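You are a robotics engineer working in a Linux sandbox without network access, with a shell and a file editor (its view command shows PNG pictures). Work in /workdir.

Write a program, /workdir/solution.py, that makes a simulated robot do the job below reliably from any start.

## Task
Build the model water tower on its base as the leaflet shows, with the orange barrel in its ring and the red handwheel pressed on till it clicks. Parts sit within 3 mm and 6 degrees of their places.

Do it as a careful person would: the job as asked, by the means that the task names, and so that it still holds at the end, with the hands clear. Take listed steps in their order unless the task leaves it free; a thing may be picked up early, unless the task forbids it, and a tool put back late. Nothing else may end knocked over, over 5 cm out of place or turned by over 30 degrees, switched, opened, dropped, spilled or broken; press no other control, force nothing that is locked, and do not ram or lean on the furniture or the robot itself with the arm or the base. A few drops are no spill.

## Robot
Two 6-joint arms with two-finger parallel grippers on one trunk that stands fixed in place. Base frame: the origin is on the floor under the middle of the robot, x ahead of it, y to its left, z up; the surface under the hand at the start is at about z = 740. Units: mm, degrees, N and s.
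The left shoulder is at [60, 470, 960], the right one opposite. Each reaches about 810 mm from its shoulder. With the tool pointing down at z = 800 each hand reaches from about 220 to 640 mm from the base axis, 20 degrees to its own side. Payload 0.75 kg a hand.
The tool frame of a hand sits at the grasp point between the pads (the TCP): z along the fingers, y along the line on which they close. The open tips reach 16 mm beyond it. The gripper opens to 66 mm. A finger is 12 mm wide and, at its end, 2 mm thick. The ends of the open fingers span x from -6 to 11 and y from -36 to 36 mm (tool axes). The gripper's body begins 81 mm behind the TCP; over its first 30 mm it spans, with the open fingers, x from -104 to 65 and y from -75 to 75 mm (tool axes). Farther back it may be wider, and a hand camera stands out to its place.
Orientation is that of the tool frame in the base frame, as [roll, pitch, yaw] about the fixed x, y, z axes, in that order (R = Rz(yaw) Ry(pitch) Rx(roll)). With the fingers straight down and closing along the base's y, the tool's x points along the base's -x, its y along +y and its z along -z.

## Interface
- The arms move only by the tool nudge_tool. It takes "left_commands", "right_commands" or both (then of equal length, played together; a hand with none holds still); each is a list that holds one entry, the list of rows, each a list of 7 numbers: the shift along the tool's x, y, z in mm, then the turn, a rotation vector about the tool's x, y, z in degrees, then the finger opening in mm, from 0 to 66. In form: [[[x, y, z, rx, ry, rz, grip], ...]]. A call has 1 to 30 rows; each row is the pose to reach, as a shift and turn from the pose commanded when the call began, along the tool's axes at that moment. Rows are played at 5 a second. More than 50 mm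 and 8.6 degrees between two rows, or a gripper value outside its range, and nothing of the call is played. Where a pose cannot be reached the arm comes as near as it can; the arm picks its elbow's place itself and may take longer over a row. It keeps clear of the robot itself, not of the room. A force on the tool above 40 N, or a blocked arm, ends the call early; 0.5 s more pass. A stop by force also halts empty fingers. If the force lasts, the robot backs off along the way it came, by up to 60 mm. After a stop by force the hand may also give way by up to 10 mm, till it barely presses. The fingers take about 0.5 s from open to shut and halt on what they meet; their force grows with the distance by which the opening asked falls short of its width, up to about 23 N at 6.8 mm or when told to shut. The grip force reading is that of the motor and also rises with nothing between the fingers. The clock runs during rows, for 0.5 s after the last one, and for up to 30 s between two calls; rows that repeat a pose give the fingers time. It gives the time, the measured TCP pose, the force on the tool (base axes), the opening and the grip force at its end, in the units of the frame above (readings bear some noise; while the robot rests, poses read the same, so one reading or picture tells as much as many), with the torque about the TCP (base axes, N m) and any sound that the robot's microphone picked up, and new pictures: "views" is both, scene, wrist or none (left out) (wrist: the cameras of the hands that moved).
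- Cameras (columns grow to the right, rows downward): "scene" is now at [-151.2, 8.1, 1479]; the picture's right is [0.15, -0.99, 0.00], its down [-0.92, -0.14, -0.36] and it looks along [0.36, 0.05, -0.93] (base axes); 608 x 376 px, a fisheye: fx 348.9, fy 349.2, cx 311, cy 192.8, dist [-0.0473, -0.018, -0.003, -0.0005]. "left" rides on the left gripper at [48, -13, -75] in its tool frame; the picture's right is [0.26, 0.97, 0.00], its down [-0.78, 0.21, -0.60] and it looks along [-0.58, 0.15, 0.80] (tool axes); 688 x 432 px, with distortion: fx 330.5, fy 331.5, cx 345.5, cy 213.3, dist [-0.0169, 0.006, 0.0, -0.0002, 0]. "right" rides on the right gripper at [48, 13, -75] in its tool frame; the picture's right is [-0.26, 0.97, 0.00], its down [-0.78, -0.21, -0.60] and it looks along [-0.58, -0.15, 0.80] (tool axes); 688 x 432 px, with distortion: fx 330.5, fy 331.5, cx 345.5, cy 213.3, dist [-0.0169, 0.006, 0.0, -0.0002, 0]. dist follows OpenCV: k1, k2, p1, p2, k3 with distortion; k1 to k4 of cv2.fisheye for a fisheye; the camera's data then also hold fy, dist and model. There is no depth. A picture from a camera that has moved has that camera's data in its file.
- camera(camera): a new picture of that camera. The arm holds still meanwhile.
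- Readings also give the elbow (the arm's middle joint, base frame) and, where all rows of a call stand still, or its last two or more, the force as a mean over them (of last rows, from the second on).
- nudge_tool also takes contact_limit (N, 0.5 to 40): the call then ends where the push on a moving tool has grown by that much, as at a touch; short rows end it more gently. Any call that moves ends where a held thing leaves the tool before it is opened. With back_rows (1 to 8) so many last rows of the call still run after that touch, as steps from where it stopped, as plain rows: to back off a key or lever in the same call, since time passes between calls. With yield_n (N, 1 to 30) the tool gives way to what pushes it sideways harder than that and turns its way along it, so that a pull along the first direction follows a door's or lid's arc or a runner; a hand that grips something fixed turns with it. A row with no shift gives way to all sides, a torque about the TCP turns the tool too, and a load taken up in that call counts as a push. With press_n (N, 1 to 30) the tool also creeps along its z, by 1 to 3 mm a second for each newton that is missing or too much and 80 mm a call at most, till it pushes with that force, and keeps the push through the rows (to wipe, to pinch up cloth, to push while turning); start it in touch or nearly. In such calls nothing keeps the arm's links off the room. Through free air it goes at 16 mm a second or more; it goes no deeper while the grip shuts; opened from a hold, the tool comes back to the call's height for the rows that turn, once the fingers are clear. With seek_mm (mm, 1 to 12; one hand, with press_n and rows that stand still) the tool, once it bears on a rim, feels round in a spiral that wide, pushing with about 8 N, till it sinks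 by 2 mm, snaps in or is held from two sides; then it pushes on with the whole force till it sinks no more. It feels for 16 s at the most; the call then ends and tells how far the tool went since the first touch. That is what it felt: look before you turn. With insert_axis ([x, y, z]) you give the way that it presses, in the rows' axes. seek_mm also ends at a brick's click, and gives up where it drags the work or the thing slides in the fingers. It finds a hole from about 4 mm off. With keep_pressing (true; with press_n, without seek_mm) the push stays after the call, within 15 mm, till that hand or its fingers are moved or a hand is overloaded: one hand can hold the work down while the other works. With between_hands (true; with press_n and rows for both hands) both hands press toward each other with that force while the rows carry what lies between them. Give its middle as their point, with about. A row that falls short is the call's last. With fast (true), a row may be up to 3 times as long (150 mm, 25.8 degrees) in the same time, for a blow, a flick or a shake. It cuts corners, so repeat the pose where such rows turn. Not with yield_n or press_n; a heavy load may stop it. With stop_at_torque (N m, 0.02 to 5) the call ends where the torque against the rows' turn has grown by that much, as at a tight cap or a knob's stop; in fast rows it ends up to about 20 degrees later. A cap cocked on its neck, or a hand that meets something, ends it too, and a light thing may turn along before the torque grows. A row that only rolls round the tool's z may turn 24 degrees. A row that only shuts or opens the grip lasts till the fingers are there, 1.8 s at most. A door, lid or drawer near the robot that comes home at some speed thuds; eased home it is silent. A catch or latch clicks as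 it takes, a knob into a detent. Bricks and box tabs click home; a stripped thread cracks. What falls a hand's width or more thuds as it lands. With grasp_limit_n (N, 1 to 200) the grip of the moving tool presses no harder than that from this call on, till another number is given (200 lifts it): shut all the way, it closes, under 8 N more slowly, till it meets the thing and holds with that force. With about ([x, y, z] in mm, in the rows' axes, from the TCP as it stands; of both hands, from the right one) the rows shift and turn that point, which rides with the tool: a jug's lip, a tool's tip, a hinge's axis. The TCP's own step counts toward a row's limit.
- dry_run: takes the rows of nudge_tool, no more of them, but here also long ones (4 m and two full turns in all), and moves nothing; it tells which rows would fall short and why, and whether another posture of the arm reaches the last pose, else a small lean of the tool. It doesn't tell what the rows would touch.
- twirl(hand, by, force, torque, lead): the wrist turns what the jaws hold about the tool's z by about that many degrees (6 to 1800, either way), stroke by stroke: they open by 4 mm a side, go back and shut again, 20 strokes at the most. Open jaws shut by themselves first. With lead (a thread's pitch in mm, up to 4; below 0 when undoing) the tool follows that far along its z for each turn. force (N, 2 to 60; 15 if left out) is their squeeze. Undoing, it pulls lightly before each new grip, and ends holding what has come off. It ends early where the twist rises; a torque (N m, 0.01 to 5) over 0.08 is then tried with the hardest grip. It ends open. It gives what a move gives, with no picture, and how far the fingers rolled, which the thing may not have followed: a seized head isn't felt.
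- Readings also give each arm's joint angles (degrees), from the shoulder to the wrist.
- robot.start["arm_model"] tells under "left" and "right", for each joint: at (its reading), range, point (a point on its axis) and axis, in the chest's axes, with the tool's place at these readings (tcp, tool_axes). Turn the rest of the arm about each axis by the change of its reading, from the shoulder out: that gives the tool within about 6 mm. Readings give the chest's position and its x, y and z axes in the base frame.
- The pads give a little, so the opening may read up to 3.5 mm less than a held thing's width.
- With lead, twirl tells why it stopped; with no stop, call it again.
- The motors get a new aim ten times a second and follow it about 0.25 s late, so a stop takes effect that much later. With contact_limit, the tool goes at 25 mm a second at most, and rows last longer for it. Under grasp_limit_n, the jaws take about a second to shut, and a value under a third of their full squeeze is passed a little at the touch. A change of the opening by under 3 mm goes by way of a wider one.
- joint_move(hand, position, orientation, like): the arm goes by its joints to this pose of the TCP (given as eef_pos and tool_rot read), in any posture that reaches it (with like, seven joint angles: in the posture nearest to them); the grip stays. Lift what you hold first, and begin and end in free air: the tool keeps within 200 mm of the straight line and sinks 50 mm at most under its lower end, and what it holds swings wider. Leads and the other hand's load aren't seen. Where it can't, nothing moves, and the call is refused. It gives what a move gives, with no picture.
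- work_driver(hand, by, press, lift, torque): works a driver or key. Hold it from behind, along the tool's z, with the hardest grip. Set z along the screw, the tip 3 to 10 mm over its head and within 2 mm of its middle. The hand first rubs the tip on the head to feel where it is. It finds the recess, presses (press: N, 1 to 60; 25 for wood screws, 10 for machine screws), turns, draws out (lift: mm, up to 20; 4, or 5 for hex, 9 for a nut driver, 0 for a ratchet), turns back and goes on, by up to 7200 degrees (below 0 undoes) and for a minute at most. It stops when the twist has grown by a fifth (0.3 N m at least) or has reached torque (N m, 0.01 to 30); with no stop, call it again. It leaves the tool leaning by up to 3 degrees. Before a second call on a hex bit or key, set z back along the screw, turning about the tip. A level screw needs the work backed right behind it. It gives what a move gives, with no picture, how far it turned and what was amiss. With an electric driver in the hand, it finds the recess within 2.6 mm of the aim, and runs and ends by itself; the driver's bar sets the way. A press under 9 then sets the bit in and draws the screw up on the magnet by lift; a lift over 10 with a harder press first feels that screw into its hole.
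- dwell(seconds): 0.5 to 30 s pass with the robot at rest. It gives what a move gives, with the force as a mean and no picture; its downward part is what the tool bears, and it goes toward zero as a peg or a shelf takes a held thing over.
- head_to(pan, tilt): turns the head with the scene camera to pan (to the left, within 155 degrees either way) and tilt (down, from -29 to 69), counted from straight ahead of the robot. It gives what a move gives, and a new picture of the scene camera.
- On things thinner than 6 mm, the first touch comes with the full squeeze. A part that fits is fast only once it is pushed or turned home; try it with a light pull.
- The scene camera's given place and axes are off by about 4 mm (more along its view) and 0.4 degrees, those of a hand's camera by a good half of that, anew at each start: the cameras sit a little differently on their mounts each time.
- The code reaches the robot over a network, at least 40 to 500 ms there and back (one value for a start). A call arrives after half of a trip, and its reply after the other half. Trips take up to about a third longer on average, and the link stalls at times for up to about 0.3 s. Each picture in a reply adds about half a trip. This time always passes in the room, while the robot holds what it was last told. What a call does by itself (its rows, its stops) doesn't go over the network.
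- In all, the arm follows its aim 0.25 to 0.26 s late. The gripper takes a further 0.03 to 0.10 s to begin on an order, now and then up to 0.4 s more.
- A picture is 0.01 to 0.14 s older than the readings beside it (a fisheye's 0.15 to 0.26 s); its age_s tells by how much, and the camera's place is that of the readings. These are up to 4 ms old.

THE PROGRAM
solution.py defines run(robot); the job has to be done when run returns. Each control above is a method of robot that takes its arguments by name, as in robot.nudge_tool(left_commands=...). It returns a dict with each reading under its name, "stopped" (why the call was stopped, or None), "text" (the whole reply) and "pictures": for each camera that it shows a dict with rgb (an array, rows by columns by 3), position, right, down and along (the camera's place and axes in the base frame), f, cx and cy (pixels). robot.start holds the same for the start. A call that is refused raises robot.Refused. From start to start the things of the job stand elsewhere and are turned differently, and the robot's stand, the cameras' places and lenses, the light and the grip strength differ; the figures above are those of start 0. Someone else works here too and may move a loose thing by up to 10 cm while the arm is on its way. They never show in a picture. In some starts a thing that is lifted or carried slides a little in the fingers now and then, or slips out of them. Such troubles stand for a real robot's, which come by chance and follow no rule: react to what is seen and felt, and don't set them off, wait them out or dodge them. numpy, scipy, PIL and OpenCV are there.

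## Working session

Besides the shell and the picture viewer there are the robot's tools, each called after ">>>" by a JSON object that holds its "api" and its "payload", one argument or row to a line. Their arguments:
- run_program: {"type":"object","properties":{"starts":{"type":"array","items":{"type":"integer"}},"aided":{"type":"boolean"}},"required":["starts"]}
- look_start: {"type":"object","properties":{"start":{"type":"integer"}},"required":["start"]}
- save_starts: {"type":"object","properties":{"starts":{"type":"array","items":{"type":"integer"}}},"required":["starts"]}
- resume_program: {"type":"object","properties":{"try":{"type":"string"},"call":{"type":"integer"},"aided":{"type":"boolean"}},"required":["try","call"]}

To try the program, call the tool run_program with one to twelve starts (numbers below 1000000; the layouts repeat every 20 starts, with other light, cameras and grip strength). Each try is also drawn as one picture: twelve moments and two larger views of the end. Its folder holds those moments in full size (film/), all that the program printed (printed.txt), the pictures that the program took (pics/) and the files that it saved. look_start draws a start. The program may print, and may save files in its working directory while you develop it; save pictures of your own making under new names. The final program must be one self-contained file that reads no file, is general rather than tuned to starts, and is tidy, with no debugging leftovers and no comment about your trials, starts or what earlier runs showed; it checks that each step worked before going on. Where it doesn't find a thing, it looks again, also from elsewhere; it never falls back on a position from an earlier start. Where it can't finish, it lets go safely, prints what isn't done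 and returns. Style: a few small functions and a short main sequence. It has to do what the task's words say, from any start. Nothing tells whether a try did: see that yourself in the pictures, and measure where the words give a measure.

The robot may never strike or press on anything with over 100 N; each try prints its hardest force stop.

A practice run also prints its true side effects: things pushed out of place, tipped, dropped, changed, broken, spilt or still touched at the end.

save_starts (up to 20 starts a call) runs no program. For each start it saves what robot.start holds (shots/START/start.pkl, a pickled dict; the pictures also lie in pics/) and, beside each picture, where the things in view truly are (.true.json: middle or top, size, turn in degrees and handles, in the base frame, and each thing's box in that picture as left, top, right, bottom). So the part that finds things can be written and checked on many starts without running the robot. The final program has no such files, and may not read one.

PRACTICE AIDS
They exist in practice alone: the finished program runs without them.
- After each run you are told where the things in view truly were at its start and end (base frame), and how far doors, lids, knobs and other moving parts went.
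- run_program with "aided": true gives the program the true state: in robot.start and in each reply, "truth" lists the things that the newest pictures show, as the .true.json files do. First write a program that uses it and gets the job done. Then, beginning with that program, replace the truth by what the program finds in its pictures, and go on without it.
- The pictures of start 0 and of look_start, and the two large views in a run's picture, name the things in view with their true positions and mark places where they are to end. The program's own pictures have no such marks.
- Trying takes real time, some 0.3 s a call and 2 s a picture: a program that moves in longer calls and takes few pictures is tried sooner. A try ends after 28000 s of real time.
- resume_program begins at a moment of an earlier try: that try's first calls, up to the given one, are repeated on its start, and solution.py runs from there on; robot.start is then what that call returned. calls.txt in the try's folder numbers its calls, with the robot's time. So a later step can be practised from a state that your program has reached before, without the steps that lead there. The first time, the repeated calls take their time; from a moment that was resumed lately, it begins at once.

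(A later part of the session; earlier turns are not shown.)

```bash
cd /workdir/dev; cat find.py; cat vis.py
```

```text
from cell import *


# ---------------------------------------------------------------- finding loose things

TILE = 30
DEV = {}  # DEV
NOWHERE = pose((0, 0, -1000))
Sighting = namedtuple('Sighting', 'score guess spread seen information')


def forget(cell, name):
    cell.put(name, None, NOWHERE, np.ones(6))


def is_missing(cell, name):
    return cell.where(name)[2, 3] < 0


def whole_shape(cell, name):
    """The shape of a thing with all that it carries."""
    if len(cell.family(name)) == 1:
        return THINGS[name].shape
    return Shape([copy(solid).move(cell.belief.between(name, member))
                  for member in cell.family(name) for solid in THINGS[member].shape.solids], 3)


def middle_of(shape, T):
    return apply(T, shape.patches).mean(-2)


def rough_spread(name, T, shift):
    """The covariance of a pose that is known only roughly; the thing rests on the table or on something flat."""
    thing = THINGS[name]
    level = inv(T) @ pose(middle_of(thing.shape, T))
    spread = scatter([shift, shift, thing.lean + 1, thing.lean, thing.lean, min(10, 500 / thing.shape.radius)], level)
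    keep = np.diag([1, 1, 1, 1, 1, 0.01 if thing.round else 1])
    return keep @ spread @ keep + 0.01 * np.eye(6)


def tile_places(view, eye, places):
    """Those of the places that lie about a tile apart in a picture."""
    pixels = view.project(apply(inv(eye), places))
    places, tiles = places[view.inside(pixels)], pixels[view.inside(pixels)] / (2 * TILE - 4)
    order = np.argsort(norm(tiles % 1 - 0.5, axis=1))
    return places[order][np.unique(tiles[order].astype(int), axis=0, return_index=True)[1]]


def resting_poses(thing, rests):
    """The poses in which a thing can lie with its middle over the origin."""
    poses = np.vstack([every(spins(24)[:24 // thing.turns if tilt(rest) % 180 < 1 else 24], rest) for rest in rests])
    return shifted(poses, middle_of(thing.shape, poses) * [-1, -1, 0])


def matches(view, eye, shape, T):
    """The best shifts along the table of a shape at T, within a tile of the picture: (score, pose)."""
    seen = inv(eye) @ T
    patches = np.flatnonzero((shape.facing @ seen[:3, :3].T * unit(apply(seen, shape.patches))).sum(1) < -0.25)
    paint = view.paint_score(shape, thinned(patches, 60), seen, (TILE, TILE))
    index = facing_edges(shape, seen) if paint.max() > 0.25 else []
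    if len(index) < 12:
        return []
    score = paint * view.edge_score(*outline(view, shape, thinned(index, 120), seen)[:2], (TILE, TILE))
    middle, *moves = view.project(apply(inv(eye), middle_of(shape, T) + np.eye(3, k=-1)))
    back = np.linalg.pinv(np.array(moves) - middle)
    rows, columns = np.nonzero(score == cv2.dilate(score, np.ones((5, 5))))
    return [(score[y, x], shifted(T, [*(2 * np.array([x, y]) - TILE) @ back, 0]))
            for y, x in sorted(zip(rows, columns), key=lambda at: -score[at])[:2]]


def likely_poses(cell, view, name, shape, places, count):
    """The poses, clear of other things, in which a thing would look most like some part of a picture."""
    thing, eye = THINGS[name], cell.where(view.eye)
    heights = (0,) if thing.lean < 1 else (2, 15) if view.eye != 'scene eye' else (9,)
    trials = [match for place, height, T in product(tile_places(view, eye, places), heights, resting_poses(thing, thing.rests))
              for match in matches(view, eye, shape, shifted(raised(T, height), place))]
    screens, poses = [(hulls, T, -1) for hulls, T, _ in cell.screens(view.eye, cell.family(name))], []
    for _, T in sorted(trials, key=lambda match: -match[0])[:300]:
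        middle = middle_of(shape, T)
        crowd = sum(norm(middle_of(shape, other) - middle) < max(shape.radius, 45) for other in poses)
        if len(poses) < count and crowd < 4 and len(around(middle, 40)) and unscreened(apply(inv(eye), [middle]), screens)[0]:
            poses.append(T)
    return poses


def leaning(shape, T):
    """Poses near T in which a thing leans this way or that, as on the edge of a board."""
    middle = pose(middle_of(shape, T))
    poses = middle @ spins(6) @ turn(1, 10) @ inv(spins(6)) @ inv(middle) @ T
    return [T, *(raised(P, max(0, TABLE - apply(P, shape.corners)[:, 2].min())) for P in poses)]


def sightings(cell, view, name, places=BENCH, count=14, hints=()):
    """Where a picture seems to show a loose thing, the best first."""
    shape, eye = whole_shape(cell, name), cell.where(view.eye)
    screens, others = cell.screens(view.eye, cell.family(name)), cell.scene(cell.family(name))

    def judge(guess):
        spread, J = rough_spread(name, guess, 4 + 0.06 * shape.radius), cell.belief.jacobian(view.eye, guess)
        T, information, edges, used = fit(view, shape, inv(eye) @ guess, spread + J @ cell.belief.cov @ J.T, screens)
        paint = view.paint_score(shape, visible_patches(view, shape, T, screens), T).item()
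        apart = np.mean(clearance(others, apply(eye @ T, shape.patches)[:, None], 0) > -5)
        DEV[edges * paint * apart * min(1, used / 40)] = edges, paint, apart, used  # DEV
        return Sighting(edges * paint * apart * min(1, used / 40), guess, spread, T, information)

    found = sorted(map(judge, [*hints, *likely_poses(cell, view, name, shape, places, count)]), key=lambda s: -s.score)
    if found and found[0].score > 0.06 and THINGS[name].lean > 1 and view.eye != 'scene eye':
        found[0] = max([found[0], *map(judge, leaning(shape, eye @ found[0].seen))], key=lambda s: s.score)
        if THINGS[name].turns == 1:
            found[0] = max(map(judge, eye @ found[0].seen @ spins(4)), key=lambda s: s.score)
    return found


def adopt(cell, view, name, sighting):
    cell.put(name, None, sighting.guess, sighting.spread)
    cell.belief.update(view.eye, name, sighting.seen, sighting.information)


def around(point, radius):
    return BENCH[norm((BENCH - point)[:, :2], axis=1) < radius]


def overview(cell):
    for hand in HANDS:
        with suppress(Trouble):
            cell.park(hand)
    return cell.view('scene', cell.call('head_to', pan=0, tilt=48)['pictures']['scene'])


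def close_up(cell, points, without=(), hands=HANDS, **options):
    """A picture of the points by the hand that gets the best view of them, if any does."""
    scene, hiding = cell.scene(HANDS), cell.scene([*without, *HANDS])
    choices = [(*viewpoint(cell, hand, points, scene, hiding=hiding, **options), hand) for hand in hands]
    _, q, hand = min(choices, key=lambda choice: choice[0])
    if q is not None:
        with suppress(Trouble):
            cell.make_room(hand, q[None])
            cell.travel(hand, q)
            cell.set_grip(hand, OPEN)
            return cell.picture(hand)


def views_of(cell, name, count, hands=HANDS, elevation=55):
    """Close-ups of a thing from different sides."""
    shape, sights = THINGS[name].shape, []
    for _ in range(count):
        view = close_up(cell, apply(cell.where(name), thinned(shape.points, 16)), cell.family(name), hands,
                        distance=150 + 0.7 * shape.radius, elevation=elevation, unlike=sights)
        if view:
            sights.append(cell.where(view.eye)[:3, :3] @ GAZE)
            yield view


def confirm(cell, name, guess):
    """Whether a thing is seen near a guessed pose, and in the same pose from another side."""
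    thing, spotted, doubts = THINGS[name], False, 0
    cell.put(name, None, guess, rough_spread(name, guess, 8))
    for view in views_of(cell, name, 4):
        best = sightings(cell, view, name, around(middle_of(thing.shape, guess), 50), 4, [cell.where(name)])[0]
        if spotted and (best.score < thing.score or norm(thing.offset(cell.where(name), cell.where(view.eye) @ best.seen)) < 30) \
                and cell.measure(view, name, True):
            return True
        if best.score >= thing.score:
            adopt(cell, view, name, best)
            spotted = True
            continue
        doubts += 1 if spotted or best.score > 0.6 * thing.score else 2
        if doubts > 1 + spotted:
            break
    return False


def candidates(cell, view, name, places, least):
    """The poses at different spots in which a picture seems to show a thing."""
    shape, poses = THINGS[name].shape, []
    for sighting in sightings(cell, view, name, places):
        T = cell.where(view.eye) @ sighting.seen
        if sighting.score > least and all(norm(middle_of(shape, T) - middle_of(shape, other)) > 15 + 0.3 * shape.radius
                                          for other in poses):
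            poses.append(T)
    return poses


def guesses_for(cell, name):
    """Poses in which a thing may be: as it was, as the head's camera sees it, as the hands see it all over the table."""
    last, unseen = cell.where(name), BENCH[::37]
    if not is_missing(cell, name):
        yield last
    forget(cell, name)
    yield from candidates(cell, overview(cell), name, BENCH, 0.1)[:4]
    while len(unseen) > 60:
        forget(cell, name)
        nearest = unseen[norm(unseen - last[:3, 3], axis=1).argmin()]
        place = unseen[norm(unseen - nearest, axis=1) < 170].mean(0)
        view = close_up(cell, thinned(around(place, 60), 12), distance=340, elevation=70)
        unseen = unseen[(norm(unseen - place, axis=1) > 70) & (norm(unseen - nearest, axis=1) > 40)]
        if view:
            unseen = unseen[~in_sight(cell.where(view.eye), unseen, []) | (norm(unseen - place, axis=1) > 230)]
            yield from candidates(cell, view, name, around(place, 260), THINGS[name].score + 0.02)[:2]


def find(cell, name):
    """Looks for a thing until it is found, or until the whole table has been searched."""
    if any(confirm(cell, name, guess) for guess in guesses_for(cell, name)):
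        return True
    forget(cell, name)
    return False


def locate(cell, name):
    if not (find(cell, name) or find(cell, name)):
        raise Trouble(f'the {name} is nowhere to be seen')
from geom import *


# ---------------------------------------------------------------- pictures

BORDER = 72
BLUR = (0.3, 0.2)
# The logarithms of red / green, blue / green and brightness, against the table's:
# a paint's pale end, its deep end, and its scatter in hue and in brightness.
PAINTS = {'table': ((0, 0, 0.1), (0.02, -0.04, -0.25), 0.035, 0.15),
          'wood': ((0.11, -0.16, 0.15), (0.2, -0.45, -0.3), 0.04, 0.2),
          'paper': ((0.02, 0, 0.35), (0.06, -0.1, 0.1), 0.05, 0.15),
          'ground': ((0.1, -0.27, -0.25), (0.2, -0.65, -0.65), 0.07, 0.2),
          'stone': ((0.04, -0.06, -0.1), (0.2, -0.55, -1.3), 0.05, 0.3),
          'steel': ((0.02, 0.04, -0.25), (0.1, -0.12, -1.3), 0.06, 0.25),
          'deck': ((0.17, -0.25, -0.6), (0.29, -0.6, -0.95), 0.06, 0.3),
          'cream': ((0.08, -0.14, 0), (0.25, -0.5, -0.7), 0.06, 0.25),
          'green': ((-0.1, -0.4, -0.75), (-0.5, -1.1, -1.4), 0.16, 0.3),
          'blue': ((-0.05, 0.03, -0.6), (-0.7, 0.5, -1.2), 0.12, 0.35),
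          'yellow': ((0.17, -0.55, -0.2), (0.33, -2.3, -0.6), 0.12, 0.3),
          'rust': ((0.35, -0.35, -0.7), (0.75, -1.6, -1.3), 0.14, 0.3),
          'orange': ((0.5, -0.7, -0.35), (0.8, -2.0, -0.7), 0.16, 0.3),
          'brick': ((0.85, -0.45, -0.7), (1.3, -0.9, -0.8), 0.2, 0.3),
          'red': ((0.6, -0.1, -0.45), (1.8, -0.5, -1.1), 0.18, 0.4),
          'dark': ((0.2, -0.3, -0.9), (0.3, -0.4, -2.5), 0.3, 0.4)}
RIVALS = {'green': {'cream'}, 'cream': {'green'}, 'red': {'orange'}, 'orange': {'brick'}}


class View:
    """One picture with its lens and its colour gradients."""

    def __init__(self, picture, eye=None):
        self.rgb, self.eye = picture['rgb'], eye
        self.focal = np.array([picture['f'], picture['fy']])
        self.centre = np.array([picture['cx'], picture['cy']])
        self.dist, self.fisheye = picture['dist'], picture['model'] == 'fisheye'
        self.size = np.array(self.rgb.shape[1::-1])
        self.smooth = cv2.GaussianBlur(self.rgb.astype(np.float32), (0, 0), 0.7)
        tones = cv2.transform(self.smooth, np.float32([[0.33, 0.34, 0.33], [0.7, -0.7, 0], [0.35, 0.35, -0.7]]))
        tones[..., 1:] = cv2.GaussianBlur(tones[..., 1:], (0, 0), 0.7)
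        level = cv2.GaussianBlur(tones[..., 0], (0, 0), 7)[..., None] + 15
        self.slopes = [cv2.Sobel(tones, cv2.CV_32F, dx, 1 - dx, scale=1 / 8) / level for dx in (1, 0)]
        self.floor = max(0.018, 2.2 * np.median(norm(self.slopes[0][::4, ::4], axis=2)))
        logs = np.log(self.smooth + 4)
        self.colours = np.dstack([logs[..., 0] - logs[..., 1], logs[..., 2] - logs[..., 1], np.log(tones[..., 0] + 4)])
        self.white, self.maps = np.float32([0.03, -0.07, 5.0]), {}

    def project(self, points):
        x, y, z = np.moveaxis(points, -1, 0)
        z = np.maximum(z, 1.0)
        x, y, k = x / z, y / z, self.dist
        rr = x * x + y * y
        if self.fisheye:
            r = np.sqrt(rr) + 1e-9
            a = np.arctan(r)
            gain = a * (1 + k[0] * a ** 2 + k[1] * a ** 4 + k[2] * a ** 6 + k[3] * a ** 8) / r
            flat = x * gain, y * gain
        else:
            rr = np.minimum(rr, 3)
            gain = 1 + k[0] * rr + k[1] * rr ** 2 + k[4] * rr ** 3
            flat = (x * gain + 2 * k[2] * x * y + k[3] * (rr + 2 * x * x),
                    y * gain + 2 * k[3] * x * y + k[2] * (rr + 2 * y * y))
        return np.stack(flat, -1) * self.focal + self.centre

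    def inside(self, pixels, border=4):
        return ((pixels > border) & (pixels < self.size - 1 - border)).all(-1)

    def balance(self, points):
        """Takes the commonest greyish colour at these points (camera frame) for the table's."""
        pixels = self.project(points)
        x, y = pixels[self.inside(pixels)].astype(int).T
        colours = self.colours[y, x][self.colours[y, x, 2] > 4.1]
        for width in (0.15, 0.1, 0.06):
            alike = norm((colours - self.white)[:, :2], axis=1) < width
            if alike.sum() > 60:
                self.white = np.median(colours[alike], 0)

    def likeness(self, paint):
        pale, deep, hue, brightness = PAINTS[paint]
        scale = np.float32([hue, hue, brightness])
        away, span = (self.colours - self.white - np.float32(pale)) / scale, np.float32(np.subtract(deep, pale)) / scale
        away -= np.clip(away @ span / (span @ span), 0, 1)[..., None] * span
        return np.exp(-0.5 * np.einsum('...i,...i', away, away))

    def shows(self, paint):
        """How surely each pixel shows a paint rather than table, wood or a rival paint, 0 to 1."""
        if paint not in self.maps:
            rivals = sum(map(self.likeness, {paint, 'table', 'wood', *RIVALS.get(paint, ())}))
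            sure = cv2.morphologyEx(self.likeness(paint) / (rivals + 0.1), cv2.MORPH_CLOSE, np.ones((5, 5)))
            self.maps[paint] = np.pad(sure, BORDER)
        return self.maps[paint]

    def strength(self, slope_x, slope_y, nx, ny):
        """How clear an edge with the normal (nx, ny) is, 0 to 1, with its raw and its signed contrast."""
        across = slope_x * nx + slope_y * ny
        power = (across ** 2).sum(-1)
        stray = ((slope_y * nx - slope_x * ny) ** 2).sum(-1)
        return power / (power + 4 * stray + self.floor ** 2), np.sqrt(power), across[..., 0]

    def edges(self, direction):
        """Edge strength for one of eight directions, on the ridges of the contrast only."""
        if direction not in self.maps:
            nx, ny = np.float32(turn(2, 22.5 * direction)[:2, 0])
            clear, contrast, _ = self.strength(*self.slopes, nx, ny)
            ahead, behind = (cv2.warpAffine(contrast, np.float32([[1, 0, s * nx], [0, 1, s * ny]]), tuple(self.size))
                             for s in (1, -1))
            ridge = clear * ((contrast >= ahead) & (contrast >= behind))
            self.maps[direction] = np.pad(cv2.GaussianBlur(ridge, (0, 0), 1.5), BORDER)
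        return self.maps[direction]

    def swept(self, maps, pixels, reach):
        """The mean of the maps, each at its pixel, for shifts by every second pixel within the reach."""
        dx, dy = reach
        at = np.clip(pixels.round().astype(int) + BORDER, reach, self.size - 1 + 2 * BORDER - reach)
        total = np.zeros((dy + 1, dx + 1), np.float32)
        for image, (x, y) in zip(maps, at):
            total += image[y - dy:y + dy + 1:2, x - dx:x + dx + 1:2]
        return total / max(len(at), 1)

    def edge_score(self, pixels, normal, reach):
        directions = np.round(np.arctan2(normal[:, 1], normal[:, 0]) / np.pi * 8).astype(int) % 8
        return self.swept(map(self.edges, directions), pixels, reach)

    def painted(self, shape, index, T, reach=(0, 0)):
        """How well patches of a shape at T show their paints."""
        return self.swept(map(self.shows, shape.paints[index]), self.project(apply(T, shape.patches[index])), reach)

    def paint_score(self, shape, index, T, reach=(0, 0)):
        """The same, where the shape's main paint must show and must end at its outline."""
        corners = self.project(apply(T, shape.corners))
        rays = spins(16)[:, :2, 0]
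        rim = corners[(corners @ rays.T).argmax(0)]
        halo = rim + rays * (3 + 0.08 * np.ptp(rim, axis=0).min())
        main = shape.solids[0].paint
        return (np.sqrt(self.painted(shape, index, T, reach) * self.painted(shape, index[shape.paints[index] == main], T, reach))
                * (1 - self.swept(repeat(self.shows(main)), halo, reach)))


def lookup(image, pixels):
    return cv2.remap(image, pixels.astype(np.float32), None, cv2.INTER_LINEAR, borderMode=cv2.BORDER_REPLICATE)


def unscreened(points, screens):
    """Which points (camera frame) have none of the screens before them."""
    seen = np.ones(len(points), bool)
    for hulls, place, margin in screens:
        back = inv(place)
        local = apply(back, points)
        for hull in hulls:
            seen[seen] = ~hull.hides(back[:3, 3], local[seen], margin)
    return seen


def facing_edges(shape, T):
    """Indices of the edge points of a shape at T (camera frame) that face the camera."""
    faces = (np.einsum('nkj,nj->nk', shape.normals, inv(T)[:3, 3] - shape.points) > 0).sum(1)
    return np.flatnonzero(np.select([shape.kind == SMOOTH, shape.kind == GROOVE], [faces == 1, faces == 2], faces > 0))


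def visible(view, shape, T, screens, limit=450):
    """Those of them that the view should show."""
    eye, index = inv(T)[:3, 3], facing_edges(shape, T)
    index = thinned(index[view.inside(view.project(apply(T, shape.points[index])))], 3 * limit)
    for i, hull in enumerate(shape.hulls):
        index = index[(shape.owner[index] == i) | ~hull.hides(eye, shape.points[index], -0.25)]
    return thinned(index[unscreened(apply(T, shape.points[index]), screens)], limit)


def visible_patches(view, shape, T, screens):
    points = apply(T, shape.patches + 0.3 * shape.facing)
    facing = (shape.facing @ T[:3, :3].T * unit(points)).sum(1) < -0.25
    index = np.flatnonzero(facing & view.inside(view.project(points)))
    return index[unscreened(points[index], [(shape.hulls, T, 0), *screens])]


def outline(view, shape, index, T):
    """Pixels and normals of edge points, how they move, and which side should be brighter.

    They move with the pose, and as blur makes the thing look fatter, all over or toward one end."""
    local = shape.points[index]
    points = apply(T, local)
    pixels = view.project(points)
    motion = np.stack([view.project(points + 0.1 * axis) - pixels for axis in T[:3, :3].T], -1) * 10
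    normal = unit(np.einsum('nij,nj->ni', motion, shape.along[index]))[:, ::-1] * [1, -1]
    shift = np.einsum('ni,nij->nj', normal, motion)
    faces = shape.normals[index]
    facing = np.einsum('nkj,nj->nk', faces, unit(inv(T)[:3, 3] - local))
    swap = faces[:, 0, 2] > faces[:, 1, 2]
    upper, lower = np.where(swap[:, None, None], faces, faces[:, ::-1]).transpose(1, 0, 2)
    onto_upper = upper * (upper * lower).sum(1, keepdims=True) - lower
    known = (upper[:, 2] - lower[:, 2] > 0.25) & ((facing.min(1) > 0.1) & (shape.kind[index] == RIDGE)
                                                  | (shape.kind[index] == MOUTH))
    brighter = np.sign((shift * onto_upper).sum(1)) * known
    outward = np.sign((shift * faces.sum(1)).sum(1)) * (facing.prod(1) < 0)
    height = (local[:, 2] - local[:, 2].mean()) / (local[:, 2].std() + 5)
    return pixels, normal, np.c_[shift, np.radians(np.cross(local, shift)), outward, outward * height], brighter


def edge_peaks(view, pixels, normal, brighter, reach):
    """Offsets along the normals of the picture's edges, and how clear each is."""
    offsets = np.arange(-reach - 1, reach + 2.0)
    at = pixels[:, None] + offsets[:, None] * normal[:, None]
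    clear, contrast, signed = view.strength(*(lookup(s, at) for s in view.slopes),
                                            normal[:, 0, None, None], normal[:, 1, None, None])
    before, here, after = contrast[:, :-2], contrast[:, 1:-1], contrast[:, 2:]
    peak = (here > before) & (here >= after)
    fine = np.where(peak, (after - before) / (4 * here - 2 * before - 2 * after + 1e-9), 0)
    clear = np.where(signed * brighter[:, None] < 0, 0.15 * clear, clear)
    return offsets[1:-1] + fine, clear[:, 1:-1] * peak


def refine(view, shape, index, prior, stiffness, T, widths=(2.5, 1.6, 1.1, 0.8)):
    """Pulls the edges of a shape onto the picture's. Gives the pose, its information and the match."""
    weight, stiffness = shape.weight[index], block_diag(stiffness, np.diag(1 / np.square(BLUR)))
    worth = min(1.0, 40 / weight.sum()) / 0.4 ** 2
    for width in widths:
        pixels, normal, jacobian, brighter = outline(view, shape, index, T)
        offsets, clear = edge_peaks(view, pixels, normal, brighter, int(2.5 * width + 1))
        away, step = np.r_[twist(inv(prior) @ T), 0, 0], np.zeros(8)
        for _ in range(3):
            pull = clear * np.exp(-0.5 * ((offsets - (jacobian @ step)[:, None]) / width) ** 2)
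            match = pull.max(1)
            pull = pull ** 2 * (weight / ((pull ** 2).sum(1) + 0.08))[:, None] * worth / max(1, width) ** 2
            information = jacobian.T @ (jacobian * pull.sum(1)[:, None])
            step = np.linalg.solve(information + stiffness, jacobian.T @ (pull * offsets).sum(1) - stiffness @ away)
        T = T @ moved(step[:6])
    blurred = information[:6, 6:] @ inv((information + stiffness)[6:, 6:]) @ information[6:, :6]
    return T, information[:6, :6] - blurred, match @ weight / weight.sum()


def guesses(view, shape, index, T, spread):
    """Poses within the spread round T that put the outline on many edges, each with its score."""
    index = thinned(index, 160)
    local, root = shape.points[index], np.linalg.cholesky(spread)
    pixels = view.project(apply(T, local))
    motion = np.stack([view.project(apply(T @ moved(0.05 * step), local)) - pixels for step in root.T], -1) * 20
    shift = motion.mean(0)
    cloud = shift @ shift.T + 1e-3 * np.eye(2)
    reach = 2 * np.minimum(1.6 * np.sqrt(np.diag(cloud)), 35).round().astype(int)
    grid = np.stack(np.meshgrid(*(np.arange(-r, r + 1, 2) for r in reach)), -1)
    unlikely = np.einsum('...i,ij,...j', grid, inv(cloud), grid)
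    others = np.linalg.svd(shift)[2][2:].T
    _, sizes, modes = np.linalg.svd((motion @ others).reshape(-1, 4) / np.sqrt(len(index)), full_matrices=False)
    warps = np.array(list(product(*(np.arange(-n, n + 1) * 3 / size for size in sizes for n in [min(int(0.8 * size + 0.3), 4)]))))
    warps = warps[np.argsort(norm(warps, axis=1))[:60]]
    if len(warps) == 1 and reach.max() < 3:
        return []
    found = []
    for warp in warps:
        step = others @ modes.T @ warp
        pixels, normal, _, _ = outline(view, shape, index, T @ moved(root @ step))
        score = view.edge_score(pixels, normal, reach) * np.exp(-0.015 * (unlikely + warp @ warp)).astype(np.float32)
        tops = score == cv2.dilate(score, np.ones((3, 3)))
        found += [(value, T @ moved(root @ (step + shift.T @ inv(cloud) @ at)))
                  for value, at in sorted(zip(score[tops], grid[tops]), key=lambda top: -top[0])[:3]]
    return found


def fit(view, shape, prior, spread, screens=(), starts=(np.eye(4),), count=5):
    """The best pose of a shape near a prior one (camera frame): pose, information, match, points used."""
    stiffness, trials, found = inv(spread), [], []
    for start in starts:
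        index = visible(view, shape, prior @ start, screens)
        if len(index) >= 20:
            trials += [(score, T, index) for score, T in [(1, prior @ start)] + guesses(view, shape, index, prior @ start, spread)]
    for _, T, index in sorted(trials, key=lambda trial: -trial[0])[:count + len(starts)]:
        T, _, match = refine(view, shape, index, prior, stiffness, T, (2.5, 1.6, 1.1))
        away = twist(inv(prior) @ T)
        found.append((match - 0.003 * away @ stiffness @ away, T))
    if found:
        T = max(found, key=lambda f: f[0])[1]
        index = visible(view, shape, T, screens)
        if len(index) >= 20:
            return *refine(view, shape, index, prior, stiffness, T, (2.0, 1.3, 0.9, 0.8)), len(index)
    return prior, np.zeros((6, 6)), 0.0, 0
```

```bash
cd /workdir/dev; cat belief.py; cat arm.py; cat dbg.py; cat main1.py; cat w3.py; cat rp.py
```

```text
from arm import *


# ---------------------------------------------------------------- what is known, and how well

JITTER = np.array([0.25, 0.25, 0.25, 0.08, 0.08, 0.05])


def adjoint(T):
    """Maps a small step of the frame T to the same motion of the frame in which T is given."""
    A = np.kron(np.eye(2), T[:3, :3])
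    A[:3, 3:] = np.radians(np.cross(T[:3, 3], T[:3, :3].T).T)
    return A


def scatter(deviations, frame=np.eye(4)):
    """The covariance of a thing's pose from standard deviations along the axes of a frame on it."""
    A = adjoint(frame)
    return A @ np.diag(np.square(deviations)) @ A.T


class Belief:
    """A Kalman filter over a tree of poses, and over the errors of the arms' joint readings."""

    def __init__(self):
        self.parent, self.value, self.slot, self.joints = {}, {}, {}, {}
        self.cov = np.zeros((0, 0))
        for hand in HANDS:
            self.set(hand + ' joints', None, np.zeros(6), [0.9, 0.8, 0.8, 2.6, 2, 2.8])
            self.set(hand, None, np.eye(4), JITTER)
            self.set(hand + ' eye', hand, MOUNT[hand], [1.8, 1.8, 2.2, 0.2, 0.2, 0.2])

    def set(self, name, parent, value, spread):
        """Starts afresh with one entry; the spread is a covariance or six standard deviations."""
        if name not in self.slot:
            self.slot[name] = slice(len(self.cov), len(self.cov) + 6)
            self.cov = np.pad(self.cov, (0, 6))
        self.parent[name], self.value[name] = parent, value
        self.cov[self.slot[name]] = self.cov[:, self.slot[name]] = 0
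        self.loosen(name, spread)

    def loosen(self, name, spread):
        self.cov[self.slot[name], self.slot[name]] += spread if np.ndim(spread) == 2 else scatter(spread)

    def read(self, hand, joints):
        """Takes a new reading. What was learnt about the arm's error at its last posture fades."""
        travel = norm(joints - self.joints.get(hand, joints))
        self.joints[hand] = joints
        if travel > 0.02:
            keep = 0.9 * np.exp(-travel / 15)
            self.value[hand] = moved(keep * twist(self.value[hand]))
            self.cov[self.slot[hand]] *= keep
            self.cov[:, self.slot[hand]] *= keep
            self.loosen(hand, JITTER * np.sqrt(1 - keep ** 2))
            self.loosen(hand + ' joints', np.array([1, 1, 1, 2, 2, 2]) * 0.001 * np.sqrt(travel))

    def posture(self, hand):
        return self.joints[hand] + self.value[hand + ' joints']

    def where(self, name):
        if name in HANDS:
            return forward(name, self.posture(name)) @ self.value[name]
        return np.eye(4) if name is None else self.where(self.parent[name]) @ self.value[name]

    def between(self, frame, name):
        return inv(self.where(frame)) @ self.where(name)

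    def jacobian(self, name, frame):
        """How each entry moves the named thing, as a step of the given frame."""
        J, back = np.zeros((6, len(self.cov))), inv(frame)
        while name is not None:
            J[:, self.slot[name]] = adjoint(back @ self.where(name))
            if name in HANDS:
                frames = joint_frames(name, self.posture(name))
                J[:, self.slot[name + ' joints']] = np.transpose([adjoint(back @ F)[:, 3 + axis]
                                                                  for F, (axis, _) in zip(frames, LINKS)])
            name = self.parent[name]
        return J

    def doubt(self, frame, name):
        """The covariance of a thing's pose as seen from a frame, and its Jacobian."""
        at = self.where(name)
        J = self.jacobian(name, at) - self.jacobian(frame, at)
        return J @ self.cov @ J.T + np.diag([0.1, 0.1, 0.1, 0.06, 0.06, 0.06]) ** 2, J

    def update(self, frame, name, T, information):
        """Takes in a fit that began from the belief and ended at T."""
        spread, J = self.doubt(frame, name)
        gain = self.cov @ J.T @ inv(spread)
        step = gain @ twist(inv(self.between(frame, name)) @ T)
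        self.cov -= gain @ (spread - inv(inv(spread) + information)) @ gain.T
        self.cov = (self.cov + self.cov.T) / 2
        for key, value in self.value.items():
            part = step[self.slot[key]]
            self.value[key] = value + part if value.ndim == 1 else value @ moved(part)

    def turn_frame(self, name, symmetry):
        """Describes a thing by another of its like frames."""
        A, slot = adjoint(inv(symmetry)), self.slot[name]
        self.value[name] = self.value[name] @ symmetry
        self.cov[slot] = A @ self.cov[slot]
        self.cov[:, slot] = self.cov[:, slot] @ A.T
from geom import *


# ---------------------------------------------------------------- the arms

HANDS = ('left', 'right')
OTHER = {'left': 'right', 'right': 'left'}
SHOULDER = {'left': (60, 470, 960), 'right': (60, -470, 960)}
UPPER_ARM, FOREARM, WRIST = (59.55, 0, 300), 300, 199.7
LINKS = [(2, (0, 0, 0)), (1, UPPER_ARM), (1, (0, 0, FOREARM)), (2, (0, 0, 0)), (1, (0, 0, 0)), (2, (0, 0, WRIST))]
LOWEST = np.array([-100, -85, 22, -130, 12, -168])
HIGHEST = np.array([100, 64, 150, 130, 119, 168])
MOUNT = {'left': pose((47.8, -12.65, -74.5), (-31.15, -23.97, 72.4)),
         'right': pose((47.8, 12.65, -74.5), (-25.7, -33.35, 100.76))}
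OPEN = 66


def joint_frames(hand, q):
    """The frames of the six joints, and the tool's."""
    T, frames = pose(SHOULDER[hand]), []
    for j, (axis, link) in enumerate(LINKS):
        frames.append(T @ turn(axis, q[..., j]))
        T = frames[-1] @ pose(link)
    return frames + [T]


def forward(hand, q):
    return joint_frames(hand, q)[-1]


def inverse(hand, T):
    """Joint angles for tool poses; NaN where they are out of reach."""
    x, y, z = np.moveaxis(T[..., :3, 3] - WRIST * T[..., :3, 2] - SHOULDER[hand], -1, 0)
    upper, crank = norm(UPPER_ARM), np.arctan2(UPPER_ARM[0], UPPER_ARM[2])
    with np.errstate(invalid='ignore'):
        bend = np.arccos((x * x + y * y + z * z - upper ** 2 - FOREARM ** 2) / (2 * upper * FOREARM))
    waist = np.arctan2(y, x)
    lift = np.arctan2(np.hypot(x, y), z) - np.arctan2(FOREARM * np.sin(bend), upper + FOREARM * np.cos(bend))
    M = turn(1, -np.degrees(lift + bend)) @ turn(2, -np.degrees(waist)) @ T
    return np.degrees(np.stack([waist, lift - crank, bend + crank, np.arctan2(M[..., 1, 2], M[..., 0, 2]),
                                np.arccos(np.clip(M[..., 2, 2], -1, 1)), np.arctan2(M[..., 2, 1], -M[..., 2, 0])], -1))


def pointing(yaw, lean):
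    """Tool orientations that point down and, by the lean, toward the yaw."""
    return every(turn(2, yaw), turn(1, 180 - np.asarray(lean)))


def strain(q):
    """How awkward postures are; infinite beyond the joints' ranges."""
    margin = np.nan_to_num(np.minimum(q - LOWEST, HIGHEST - q), nan=-1)
    cost = np.maximum(0, 1 - margin / [20, 12, 30, 60, 20, 30]) ** 2 @ [1, 1, 2.5, 1, 1, 1]
    return np.where(margin.min(-1) < 0, np.inf, cost)


def gravity_load(hand, q):
    """The torque of the arm's weight on each joint, in N m."""
    frames = joint_frames(hand, q)
    shoulder, elbow, wrist = (frames[j][..., :3, 3] for j in (1, 2, 3))
    masses = [(1, (shoulder + elbow) / 2, 1.0), (2, (elbow + wrist) / 2, 1.1), (5, wrist + 90 * frames[5][..., :3, 2], 1.0)]
    return np.stack([sum(np.cross(frames[j][..., :3, axis], at - frames[j][..., :3, 3])[..., 2] * -0.0098 * mass
                         for link, at, mass in masses if link >= j) for j, (axis, _) in enumerate(LINKS)], -1)


def friction_band(hand, q):
    """The middle and the half width of the band in which each joint comes to rest off its command."""
    load = gravity_load(hand, q)
    return load * [0, 0.155, 0.07, 0.5, 0.3, 0], abs(load) * [0, 0.06, 0, 0, 0, 0] + [0.12, 0.45, 0.28, 0.07, 0.14, 0.07]


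# ---------------------------------------------------------------- the hand

FINGER_TIP = [(8.2, 35.4, 16), (-1.7, 35.4, 16), (-1.7, 32.9, 16), (8.2, 32.8, 16)]
FINGER_KNEE = [(20, 59, -42), (-21.6, 57, -42), (-21.6, 38.4, -42), (18.9, 40, -42)]
FINGER_ROOT = [(31, 62, -50), (-25, 62, -50), (-25, 39, -50), (31, 40, -50)]
FINGER_FOOT = [(25, 62, -85), (-28, 62, -85), (-28, 40, -85), (25, 40, -85)]
HAND_BODY = [((-22, 22), (-75, 75), (-111, -81)), ((-25, 25), (-30, 30), (-220, -111)),
             ((22, 65), (-22, 22), (-100, -64)), ((-104, -25), (-25, 25), (-155, -105))]


def finger_rings(opening, *sections):
    rings = np.add(sections, [0, (opening - OPEN) / 2, 0])
    return rings, (rings * [1, -1, 1])[:, ::-1]


def finger_shape():
    shape = Shape([Solid('dark', rings) for rings in finger_rings(OPEN, FINGER_KNEE, FINGER_TIP)], 1.0)
    shape.weight *= shape.points[:, 2] > -40
    return shape


@lru_cache(None)
def finger_hulls(opening):
    return [Hull(rings.reshape(-1, 3)) for sections in ((FINGER_KNEE, FINGER_TIP), (FINGER_FOOT, FINGER_ROOT, FINGER_KNEE))
            for rings in finger_rings(opening, *sections)]


BODY_HULLS = [brick('dark', *sides).hull for sides in HAND_BODY]


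@lru_cache(None)
def hand_balls(opening):
    """Balls (x, y, z, radius) that fill the hand, with more room to spare the farther they are from the tips."""
    sections = np.array([FINGER_FOOT, FINGER_ROOT, FINGER_KNEE, FINGER_TIP])
    balls = []
    for z in (14.7, 11.5, 7.5, 2.5, -4, -12, -22, -35, -52, -72):
        ring = np.array([[np.interp(z, sections[:, 0, 2], sections[:, k, i]) for i in (0, 1)] for k in range(4)])
        (x0, y0), (x1, y1) = ring.min(0), ring.max(0)
        r = (y1 - y0) / 2
        balls += [(x, side * (y0 + r + (opening - OPEN) / 2), z, r + 0.05 * (16 - z)) for side in (1, -1)
                  for x in np.linspace(x0 + r, x1 - r, int(np.ceil((x1 - x0) / (2 * r))))]
    for sides in HAND_BODY:
        r = np.ptp(sides, axis=1).min() / 2
        axes = [np.linspace(low + r, high - r, int(np.ceil((high - low) / (2 * r)))) for low, high in sides]
        balls += [(*at, r + 7) for at in product(*axes)]
    return np.array(balls)


def arm_balls(hand, q, carried):
    """The balls that the tool carries and those of the forearm, in the base frame, for many postures."""
    frames = joint_frames(hand, q)
    forearm = np.c_[np.zeros((5, 2)), np.linspace(0, -240, 5)]
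    return (np.concatenate([apply(frames[-1], carried[:, :3]), apply(frames[3], forearm)], -2),
            np.r_[carried[:, 3], [42] * 5])
"""Development harness: logs, overlay pictures, checkpoints. install(module) patches the module's classes."""
import os,sys,pickle,time,json,glob,traceback
import numpy as np,cv2
from numpy.linalg import inv,norm
np.set_printoptions(precision=1,suppress=True,linewidth=220)
cv2.setNumThreads(1)
S=dict(n=0,depth=0,cell=None,calls=0,truth={},M=None,last=None)
LOG=None
def log(*a):
    global LOG
    if LOG is None: LOG=open('log.txt','w')
    c=S.get('reply');print(f"{c['time_s'] if c else 0:6.1f} #{S['calls']}",' '*S['depth'],*a,file=LOG,flush=True)
def short(x):
    if isinstance(x,(str,int)): return str(x)
    if isinstance(x,float): return f'{x:.1f}'
    if isinstance(x,(list,tuple)) and len(x)<5: return '['+' '.join(map(short,x))+']'
    return '' if x is not None else 'None'
def trace(M,name,owner=None):
    f=getattr(owner or M,name,None)
    if f is None: return
    def g(*a,**k):
        log(name,*[short(x) for x in a if short(x)]);S['depth']+=1
        try:
            r=f(*a,**k)
            if short(r) not in('','None'): log('->',short(r))
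            return r
        except Exception as e:
            if S['last'] is not e: log('!!',type(e).__name__,e)
            S['last']=e;raise
        finally: S['depth']-=1
    for o in [owner] if owner else mods():
        if hasattr(o,name): setattr(o,name,g)
class Counting:
    def __init__(s,r): s.r=r;s.start=r.start;s.Refused=r.Refused
    def __getattr__(s,k):
        f=getattr(s.r,k)
        def g(**kw):
            if S['calls']>1200 or time.process_time()>600: raise SystemError('call cap')
            S['calls']+=1;r=f(**kw)
            if 'left_eef_pos' in r: S['reply']=r
            if k=='camera' and not S.get('keys'): S['keys']=1;log('KEYS',list(r))
            if r.get('pictures'): S['pics']=r['pictures']
            if 'truth' in r: S['truth_now']=r['truth']
            if 'sound' in r or any(w in r.get('text','') for w in('click','thud','crack','heard')): log('SOUND',r.get('sound'),[l for l in r['text'].splitlines() if any(w in l for w in('click','thud','crack','heard'))])
            return r
        return g
def mods(): return [sys.modules[m] for m in('cell','find','plan','act') if m in sys.modules]
def install(M,traced=()):
    if S['M']: return
    S['M']=M;C=M.Cell;pic,meas,slide,take=C.view,C.measure,C.slide,C.take
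    os.makedirs('ov',exist_ok=True)
    def take2(s,r): S['cell']=s;take(s,r)
    def picture(s,cam,p):
        v=pic(s,cam,p);S['n']=S['calls'];v.tag=f"{S['calls']:03d}_{cam}";v.ov=[]
        pickle.dump(dict(belief=s.belief,known=s.known,width=s.width,white=v.white,pic=dict(p,rgb=cv2.imencode('.png',v.rgb)[1])),open(f'ov/{v.tag}.pkl','wb'));return v
    fitf=M.Cell.measure.__globals__['fit']
    def fit2(*a,**k): r=fitf(*a,**k);S['fit']=r;return r
    M.Cell.measure.__globals__['fit']=fit2
    def measure(s,v,name,*a,**k):
        prior=s.belief.between(v.eye,name);sd=np.sqrt(np.diag(s.belief.doubt(v.eye,name)[0]));t=time.process_time();r=meas(s,v,name,*a,**k);T,info,m,n=S['fit'][:4]
        d=M.twist(inv(prior)@T)
        log(f"see {getattr(v,'tag','')} {name} {r} m{m:.2f} n{n} d{d} sd{sd} {S.pop('note','')}")
        if hasattr(v,'ov'):
            v.ov.append((name,prior,T,r));pickle.dump(v.ov,open(f'ov/{v.tag}.fit','wb'))
        return r
    def slide2(s,hand,T,*a,**k):
        T0=s.where(hand);slide(s,hand,T,*a,**k);T1=s.where(hand)
        log(f"slide {hand} by {T[:3,3]-T0[:3,3]} miss {T1[:3,3]-T[:3,3]} {M.twist(T1@inv(T))[3:]} F{np.array(S['reply'][hand+'_contact_force'])} w{s.width[hand]}")
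    play=C.play;J=open('joints.pkl','wb')
    def play2(s,hand,commands,**k):
        c0,q0=s.command[hand].copy(),s.belief.joints[hand].copy()
        try: play(s,hand,commands,**k)
        finally:
            pickle.dump(dict(n=S['calls'],hand=hand,c0=c0,q0=q0,cs=np.array(commands),q=s.belief.joints[hand],W=np.r_[S['reply'][hand+'_contact_force'],S['reply'].get(hand+'_torque',[0,0,0])],held=s.held(hand),side=s.side[hand].copy(),trim=s.trim[hand].copy(),stack=[f.name for f in traceback.extract_stack() if f.name not in('g',)][-5:]),J);J.flush()
    C.play=play2;sg=C.set_grip
    def set_grip(s,hand,o):
        if o!=s.grip[hand]: sg(s,hand,o);log('grip',hand,o,'->',s.width[hand])
    C.set_grip=set_grip
    C.take,C.view,C.measure,C.slide=take2,picture,measure,slide2
    sight=M.sightings
    def sightings(cell,v,name,*a,**k):
        t=time.process_time();r=sight(cell,v,name,*a,**k);eye=cell.where(v.eye);D=sys.modules['find'].DEV
        log(f"sight {v.tag} {name}",*[f"{x.score:.2f}{np.round(D.get(x.score,[0])[:3],2).tolist()}@{(eye@x.seen)[:3,3].round().astype(int).tolist()}" for x in r[:3]],f'{time.process_time()-t:.1f}s')
        if r: v.ov.append((name,inv(eye)@r[0].guess,r[0].seen,r[0].score>.17));pickle.dump(v.ov,open(f'ov/{v.tag}.fit','wb'))
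        return r
    planf=M.plan_move
    def plan_move(cell,name,seat,*a):
        t=time.process_time();m=planf(cell,name,seat,*a);T=m.seat.where(cell)
        log(f"plan {name} {m.hand} lean {180-M.tilt(m.grip.tool):.0f} w{m.grip.width} from {cell.where(name)[:3,3]} {M.heading(cell.where(name)):.0f} tilt {M.tilt(cell.where(name)):.0f} to {'seat' if m.seat is seat else 'STOP'} {T[:3,3]} {M.heading(T):.0f} {time.process_time()-t:.1f}s");return m
    seated=M.is_seated
    def is_seated(cell,name):
        put,E=cell.put,[]
        def spy(*a): E.append(M.twist(inv(M.SEATS[name].where(cell))@cell.where(name)));put(*a)
        cell.put=spy
        try: r=seated(cell,name)
        finally: del cell.put
        e=E[-1] if r else M.twist(inv(M.SEATS[name].where(cell))@cell.where(name))
        if norm(e[:3])<30: log('seated',name,r,e)
        return r
    for o in mods():
        for k,f in dict(sightings=sightings,plan_move=plan_move,is_seated=is_seated).items():
            if hasattr(o,k): setattr(o,k,f)
    for n in('travel','relax','restart'): trace(M,n,C)
    for n in traced: trace(M,n)
def save(cell,tag,**extra):
    st={k:v for k,v in cell.__dict__.items() if k not in('robot','reply')}
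    pickle.dump(dict(state=st,tag=tag,calls=S['calls'],t=S['reply']['time_s'],pos=S['reply']['left_eef_pos']+S['reply']['right_eef_pos'],**extra),open(f"ck_{S['calls']:03d}_{tag.replace(' ','')}.pkl",'wb'));log('CHECKPOINT',tag,S['calls'])
def load(cell):
    r=S['reply']=cell.robot.start
    if r['time_s']==0: return None
    pos=np.array(list(r['left_eef_pos'])+list(r['right_eef_pos']));best=None
    for f in sorted(glob.glob('/workdir/runs/*/ck_*.pkl'))[::-1]:
        d=pickle.load(open(f,'rb'));e=norm(np.array(d['pos'])-pos)+abs(d['t']-r['time_s'])*.05
        if best is None or e<best[0]-1e-6: best=(e,f,d)
    e,f,d=best;cell.__dict__.update(d['state']);cell.tried=[];cell.take(r);S['calls']=d['calls'];log('RESUMED',f,round(e,2));return d
def truth_check(cell,*names):
    from data10 import truth_poses
    M=S['M'];tp=truth_poses(S.get('truth_now',[]))
    for n in names:
        if n in tp: log('truth',n,tp[n][0][:3,3],round(M.heading(tp[n][0])),tp[n][1],'belief',cell.where(n)[:3,3],round(M.heading(cell.where(n))),round(M.tilt(cell.where(n)),1))
def verdict(cell):
    """aided runs only: the true errors of the parts against the base"""
    from data10 import NAMES
    M=S['M'];things=[]
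    for cam in('scene',):
        cell.call('head_to',pan=0,tilt=48);things+=S.get('truth_now',[])
    B=[t for t in things if t['name']=='tower base']
    if not B: return
    B=M.pose(B[0]['centre'],(0,0,B[0]['yaw']))@M.pose((0,8,-19.5));bad=[]
    for name,seat in M.SEATS.items():
        c=M.THINGS[name].shape.corners;mid=M.apply(B@seat.place,[(c.min(0)+c.max(0))/2])[0]
        ts=[t for t in things if NAMES.get(t['name'],'leg' if t['name']=='tower leg' else '')==name.split()[0]]
        if not ts: bad.append(f'{name} unseen');continue
        t=min(ts,key=lambda t:norm(t['centre']-mid));e=t['centre']-mid;log('TRUTH',name,e,t['tilt'])
        if norm(e)>2.4 or 3<t['tilt']<177: bad.append(f"{name} {e} t{t['tilt']}")
    print('TRUTH',bad or 'ok')
import sys
sys.path.insert(0,'/workdir/dev')
import act,dbg
from act import *
def run(robot,only=None,move=True):
    dbg.install(act,['find','confirm','pick','lift','let_go','sink','pass_gate','watch','carry','put_down','press_wheel','insert','transfer','install','position_base','drag_base'])
    cell=Cell(dbg.Counting(robot));ck=dbg.load(cell);done=ck['done'] if ck else []
    try:
        if not ck: act.survey(cell);dbg.save(cell,'survey',done=done)
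        if move and 'base' not in done: act.position_base(cell);done.append('base');dbg.save(cell,'base',done=done)
        for name in SEATS if only is None else only:
            if name in done: continue
            act.install(cell,name);done.append(name);name=='wheel' and act.press_wheel(cell);cell.call('dwell',seconds=.5);dbg.save(cell,name,done=done)
        for h in HANDS: cell.park(h)
    except Trouble as e: print('GAVE UP:',e)
    if 'truth' in robot.start: dbg.verdict(cell)
    print('done',len(done),'cpu',round(dbg.time.process_time()))
from rp import *
import t2,json,time
def ck(run,tag):
    d=pickle.load(open(glob.glob(f'/workdir/runs/{run}/ck_*_{tag}.pkl')[0],'rb'));c=Cell(mock0.Mock(0));c.__dict__.update(d['state']);return c
if __name__=='__main__':
    c=ck('020_start5','platform');name='ladder';sc=c.scene([name,*HANDS])
    a=grip_costs(c,name,c.where(name),30,sc,TAKING).min(1);b=grip_costs(c,name,SEATS[name].where(c),SEATS[name].rise,sc,LEAVING).min(1)
    G=THINGS[name].grips
    for h in(0,1):
        print('take',HANDS[h],[(G[i].width,LEANS[i%23],round(a[h,i],1)) for i in range(len(G)) if np.isfinite(a[h,i])])
        print('seat',HANDS[h],[(G[i].width,LEANS[i%23],round(b[h,i],1)) for i in range(len(G)) if np.isfinite(b[h,i])])
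    st=stops_for(c,name,sc);print(len(st),[ (s.place[:2,3].round().tolist(),round(heading(s.place))) for s in st][:30])
    cv2.imwrite('v/a.png',cv2.resize(np.clip(c.bare*4,0,255).astype(np.uint8)[::-1,::-1],None,fx=3,fy=3))
# replay helpers: c,v=at(run,n)
import sys,pickle,glob
from act import *
import mock0,find
np.set_printoptions(precision=2,suppress=True,linewidth=220)
def at(run,n):
    f=glob.glob(f'/workdir/runs/{run}/ov/{n:03d}_*.pkl')[0];P=pickle.load(open(f,'rb'));cam=f.split('_')[-1][:-4]
    c=Cell(mock0.Mock(0));c.belief,c.known,c.width=P['belief'],[k for k in P['known'] if k!='board'],P['width']
    if 'white' in P: c.whites[cam]=P['white']
    return c,c.view(cam,dict(P['pic'],rgb=cv2.imdecode(P['pic']['rgb'],1)))
```

```bash
cd /workdir/runs/024_start61; grep -n "install wheel" log.txt | head -2; awk '/install wheel/{f=1} f' log.txt | grep -v "slide\|grip \|relax" | cut -c1-170 | head -70
```

```text
952:1073.8 #587  install wheel
1073.8 #587  install wheel
1073.8 #587   transfer wheel
1073.8 #587    travel left
1078.6 #589    plan wheel left lean 40 w28 from [501.9 395.  743.7] -165 tilt 0 to STOP [ 339.8 -135.8  740. ] 0 8.8s
1078.6 #589    pick left wheel [ 28 0] 30
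1078.6 #589     travel left
1091.7 #591     see 591_left wheel True m0.83 n261 d[ 0.1 -0.5 -0.3 -0.1 -0.1 -0. ] sd[1.6 1.6 2.1 1.8 1.8 0.2] 
1095.0 #594     see 594_left wheel True m0.82 n261 d[ 0.   0.4  0.1 -0.   0.  -0. ] sd[0.6 0.4 0.5 0.4 0.4 0.2] 
1096.4 #596     see 596_left wheel True m0.76 n261 d[-0.   0.3  0.4  0.1  0.  -0. ] sd[0.4 0.3 0.3 0.3 0.2 0.2] 
1099.9 #599     lift left wheel 30
1101.8 #601      see 601_left wheel True m0.63 n233 d[-1.1  0.7  0.4  0.   0.2 -0. ] sd[1.  0.7 1.  1.6 2.2 1.2] 
1101.8 #601    put_down left wheel
1101.8 #601     carry left wheel
1101.8 #601      travel left
1101.8 #601       !! Trouble there is no clear way for the left arm
1101.8 #601    put_down left wheel
1101.8 #601     carry left wheel
1101.8 #601      travel left
1106.3 #603     see 603_left wheel True m0.63 n233 d[-0.2  0.1  0.1  0.1  0.2 -0.2] sd[0.8 0.5 0.7 1.2 1.6 1.4] 
1107.5 #604     sink left wheel 3
1111.6 #607     let_go left
1115.9 #610   find wheel
1115.9 #610    confirm wheel
1115.9 #610     travel left
1119.6 #613     sight 613_left wheel 0.64[0.84, 0.76, 1.0]@[506, 395, 743] 0.63[0.83, 0.76, 1.0]@[506, 395, 743] 0.57[0.84, 0.69, 1.0]@[506, 395, 743] 2.2s
1119.6 #613     travel left
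1125.5 #615     sight 615_left wheel 0.65[0.84, 0.77, 1.0]@[506, 395, 743] 0.65[0.84, 0.77, 1.0]@[506, 395, 744] 0.43[0.52, 0.82, 1.0]@[510, 392, 749] 2.0s
1125.5 #615     see 615_left wheel True m0.84 n261 d[ 0.1  0.2  0.1  0.1 -0.2  0. ] sd[0.6 0.6 0.8 0.7 0.7 0.2] 
1125.5 #615     -> True
1125.5 #615    -> True
1125.5 #615   travel left
1131.8 #617   position_base
1131.8 #617   transfer wheel
1133.4 #618    plan wheel left lean 40 w28 from [505.8 394.8 743.4] 0 tilt 1 to STOP [ 339.8 -135.8  740. ] 0 8.2s
1133.4 #618    pick left wheel [ 28 0] 30
1133.4 #618     travel left
1145.1 #620     see 620_left wheel True m0.82 n261 d[ 0.6  0.7  0.2 -0.1 -0.1  0. ] sd[1.6 1.6 2.1 1.8 1.8 0.2] 
1148.0 #623     see 623_left wheel True m0.80 n261 d[-0.2 -0.4  0.  -0.  -0.  -0. ] sd[0.6 0.4 0.4 0.4 0.4 0.2] 
1149.5 #625     see 625_left wheel True m0.75 n261 d[-0.3  0.   0.1  0.   0.1 -0. ] sd[0.4 0.3 0.3 0.3 0.2 0.2] 
1152.2 #627     lift left wheel 30
1154.0 #629      see 629_left wheel True m0.71 n227 d[-0.3  0.4  0.6  0.9 -0.5 -0. ] sd[1.  0.7 1.  1.6 2.2 1.2] 
1154.0 #629    put_down left wheel
1154.0 #629     carry left wheel
1154.0 #629      travel left
1154.0 #629       !! Trouble there is no clear way for the left arm
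1154.0 #629    put_down left wheel
1154.0 #629     carry left wheel
1154.0 #629      travel left
1158.8 #631     see 631_left wheel True m0.71 n227 d[-0.1  0.   0.   0.   0.  -0. ] sd[0.8 0.5 0.7 1.2 1.6 1.4] 
1160.2 #632     sink left wheel 3
1164.3 #635     let_go left
1168.7 #638   find wheel
1168.7 #638    confirm wheel
1168.7 #638     travel left
1172.1 #641     sight 641_left wheel 0.59[0.82, 0.72, 1.0]@[507, 395, 743] 0.53[0.81, 0.65, 1.0]@[507, 395, 743] 0.49[0.81, 0.61, 1.0]@[507, 395, 743] 2.0s
1172.1 #641     travel left
1177.8 #643     sight 643_left wheel 0.49[0.81, 0.61, 1.0]@[507, 395, 743] 0.36[0.47, 0.78, 1.0]@[503, 393, 746] 0.34[0.46, 0.74, 1.0]@[502, 395, 749] 2.1s
1177.8 #643     see 643_left wheel True m0.81 n260 d[ 0.4 -0.5  0.6 -0.3 -0.3 -0. ] sd[0.6 0.5 0.8 0.8 0.8 0.2] 
1177.8 #643     -> True
1177.8 #643    -> True
1177.8 #643   travel left
1186.1 #645   position_base
1186.1 #645   transfer wheel
1187.7 #646    plan wheel left lean 40 w28 from [507.1 394.7 743.4] -90 tilt 1 to STOP [ 339.8 -135.8  740. ] 0 8.0s
1187.7 #646    pick left wheel [ 28 0] 30
1187.7 #646     travel left
1199.7 #648     see 648_left wheel True m0.82 n261 d[ 0.6 -0.5  0.4 -0.4 -0.1 -0. ] sd[1.6 1.6 2.1 1.8 1.8 0.2] 
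1202.8 #651     see 651_left wheel True m0.80 n261 d[-0.2  0.4  0.   0.  -0.   0. ] sd[0.6 0.4 0.4 0.4 0.4 0.2] 
1204.3 #653     see 653_left wheel True m0.77 n261 d[-0.   0.1 -0.1 -0.   0.1 -0. ] sd[0.4 0.3 0.3 0.3 0.2 0.2] 
1207.9 #656     lift left wheel 30
```

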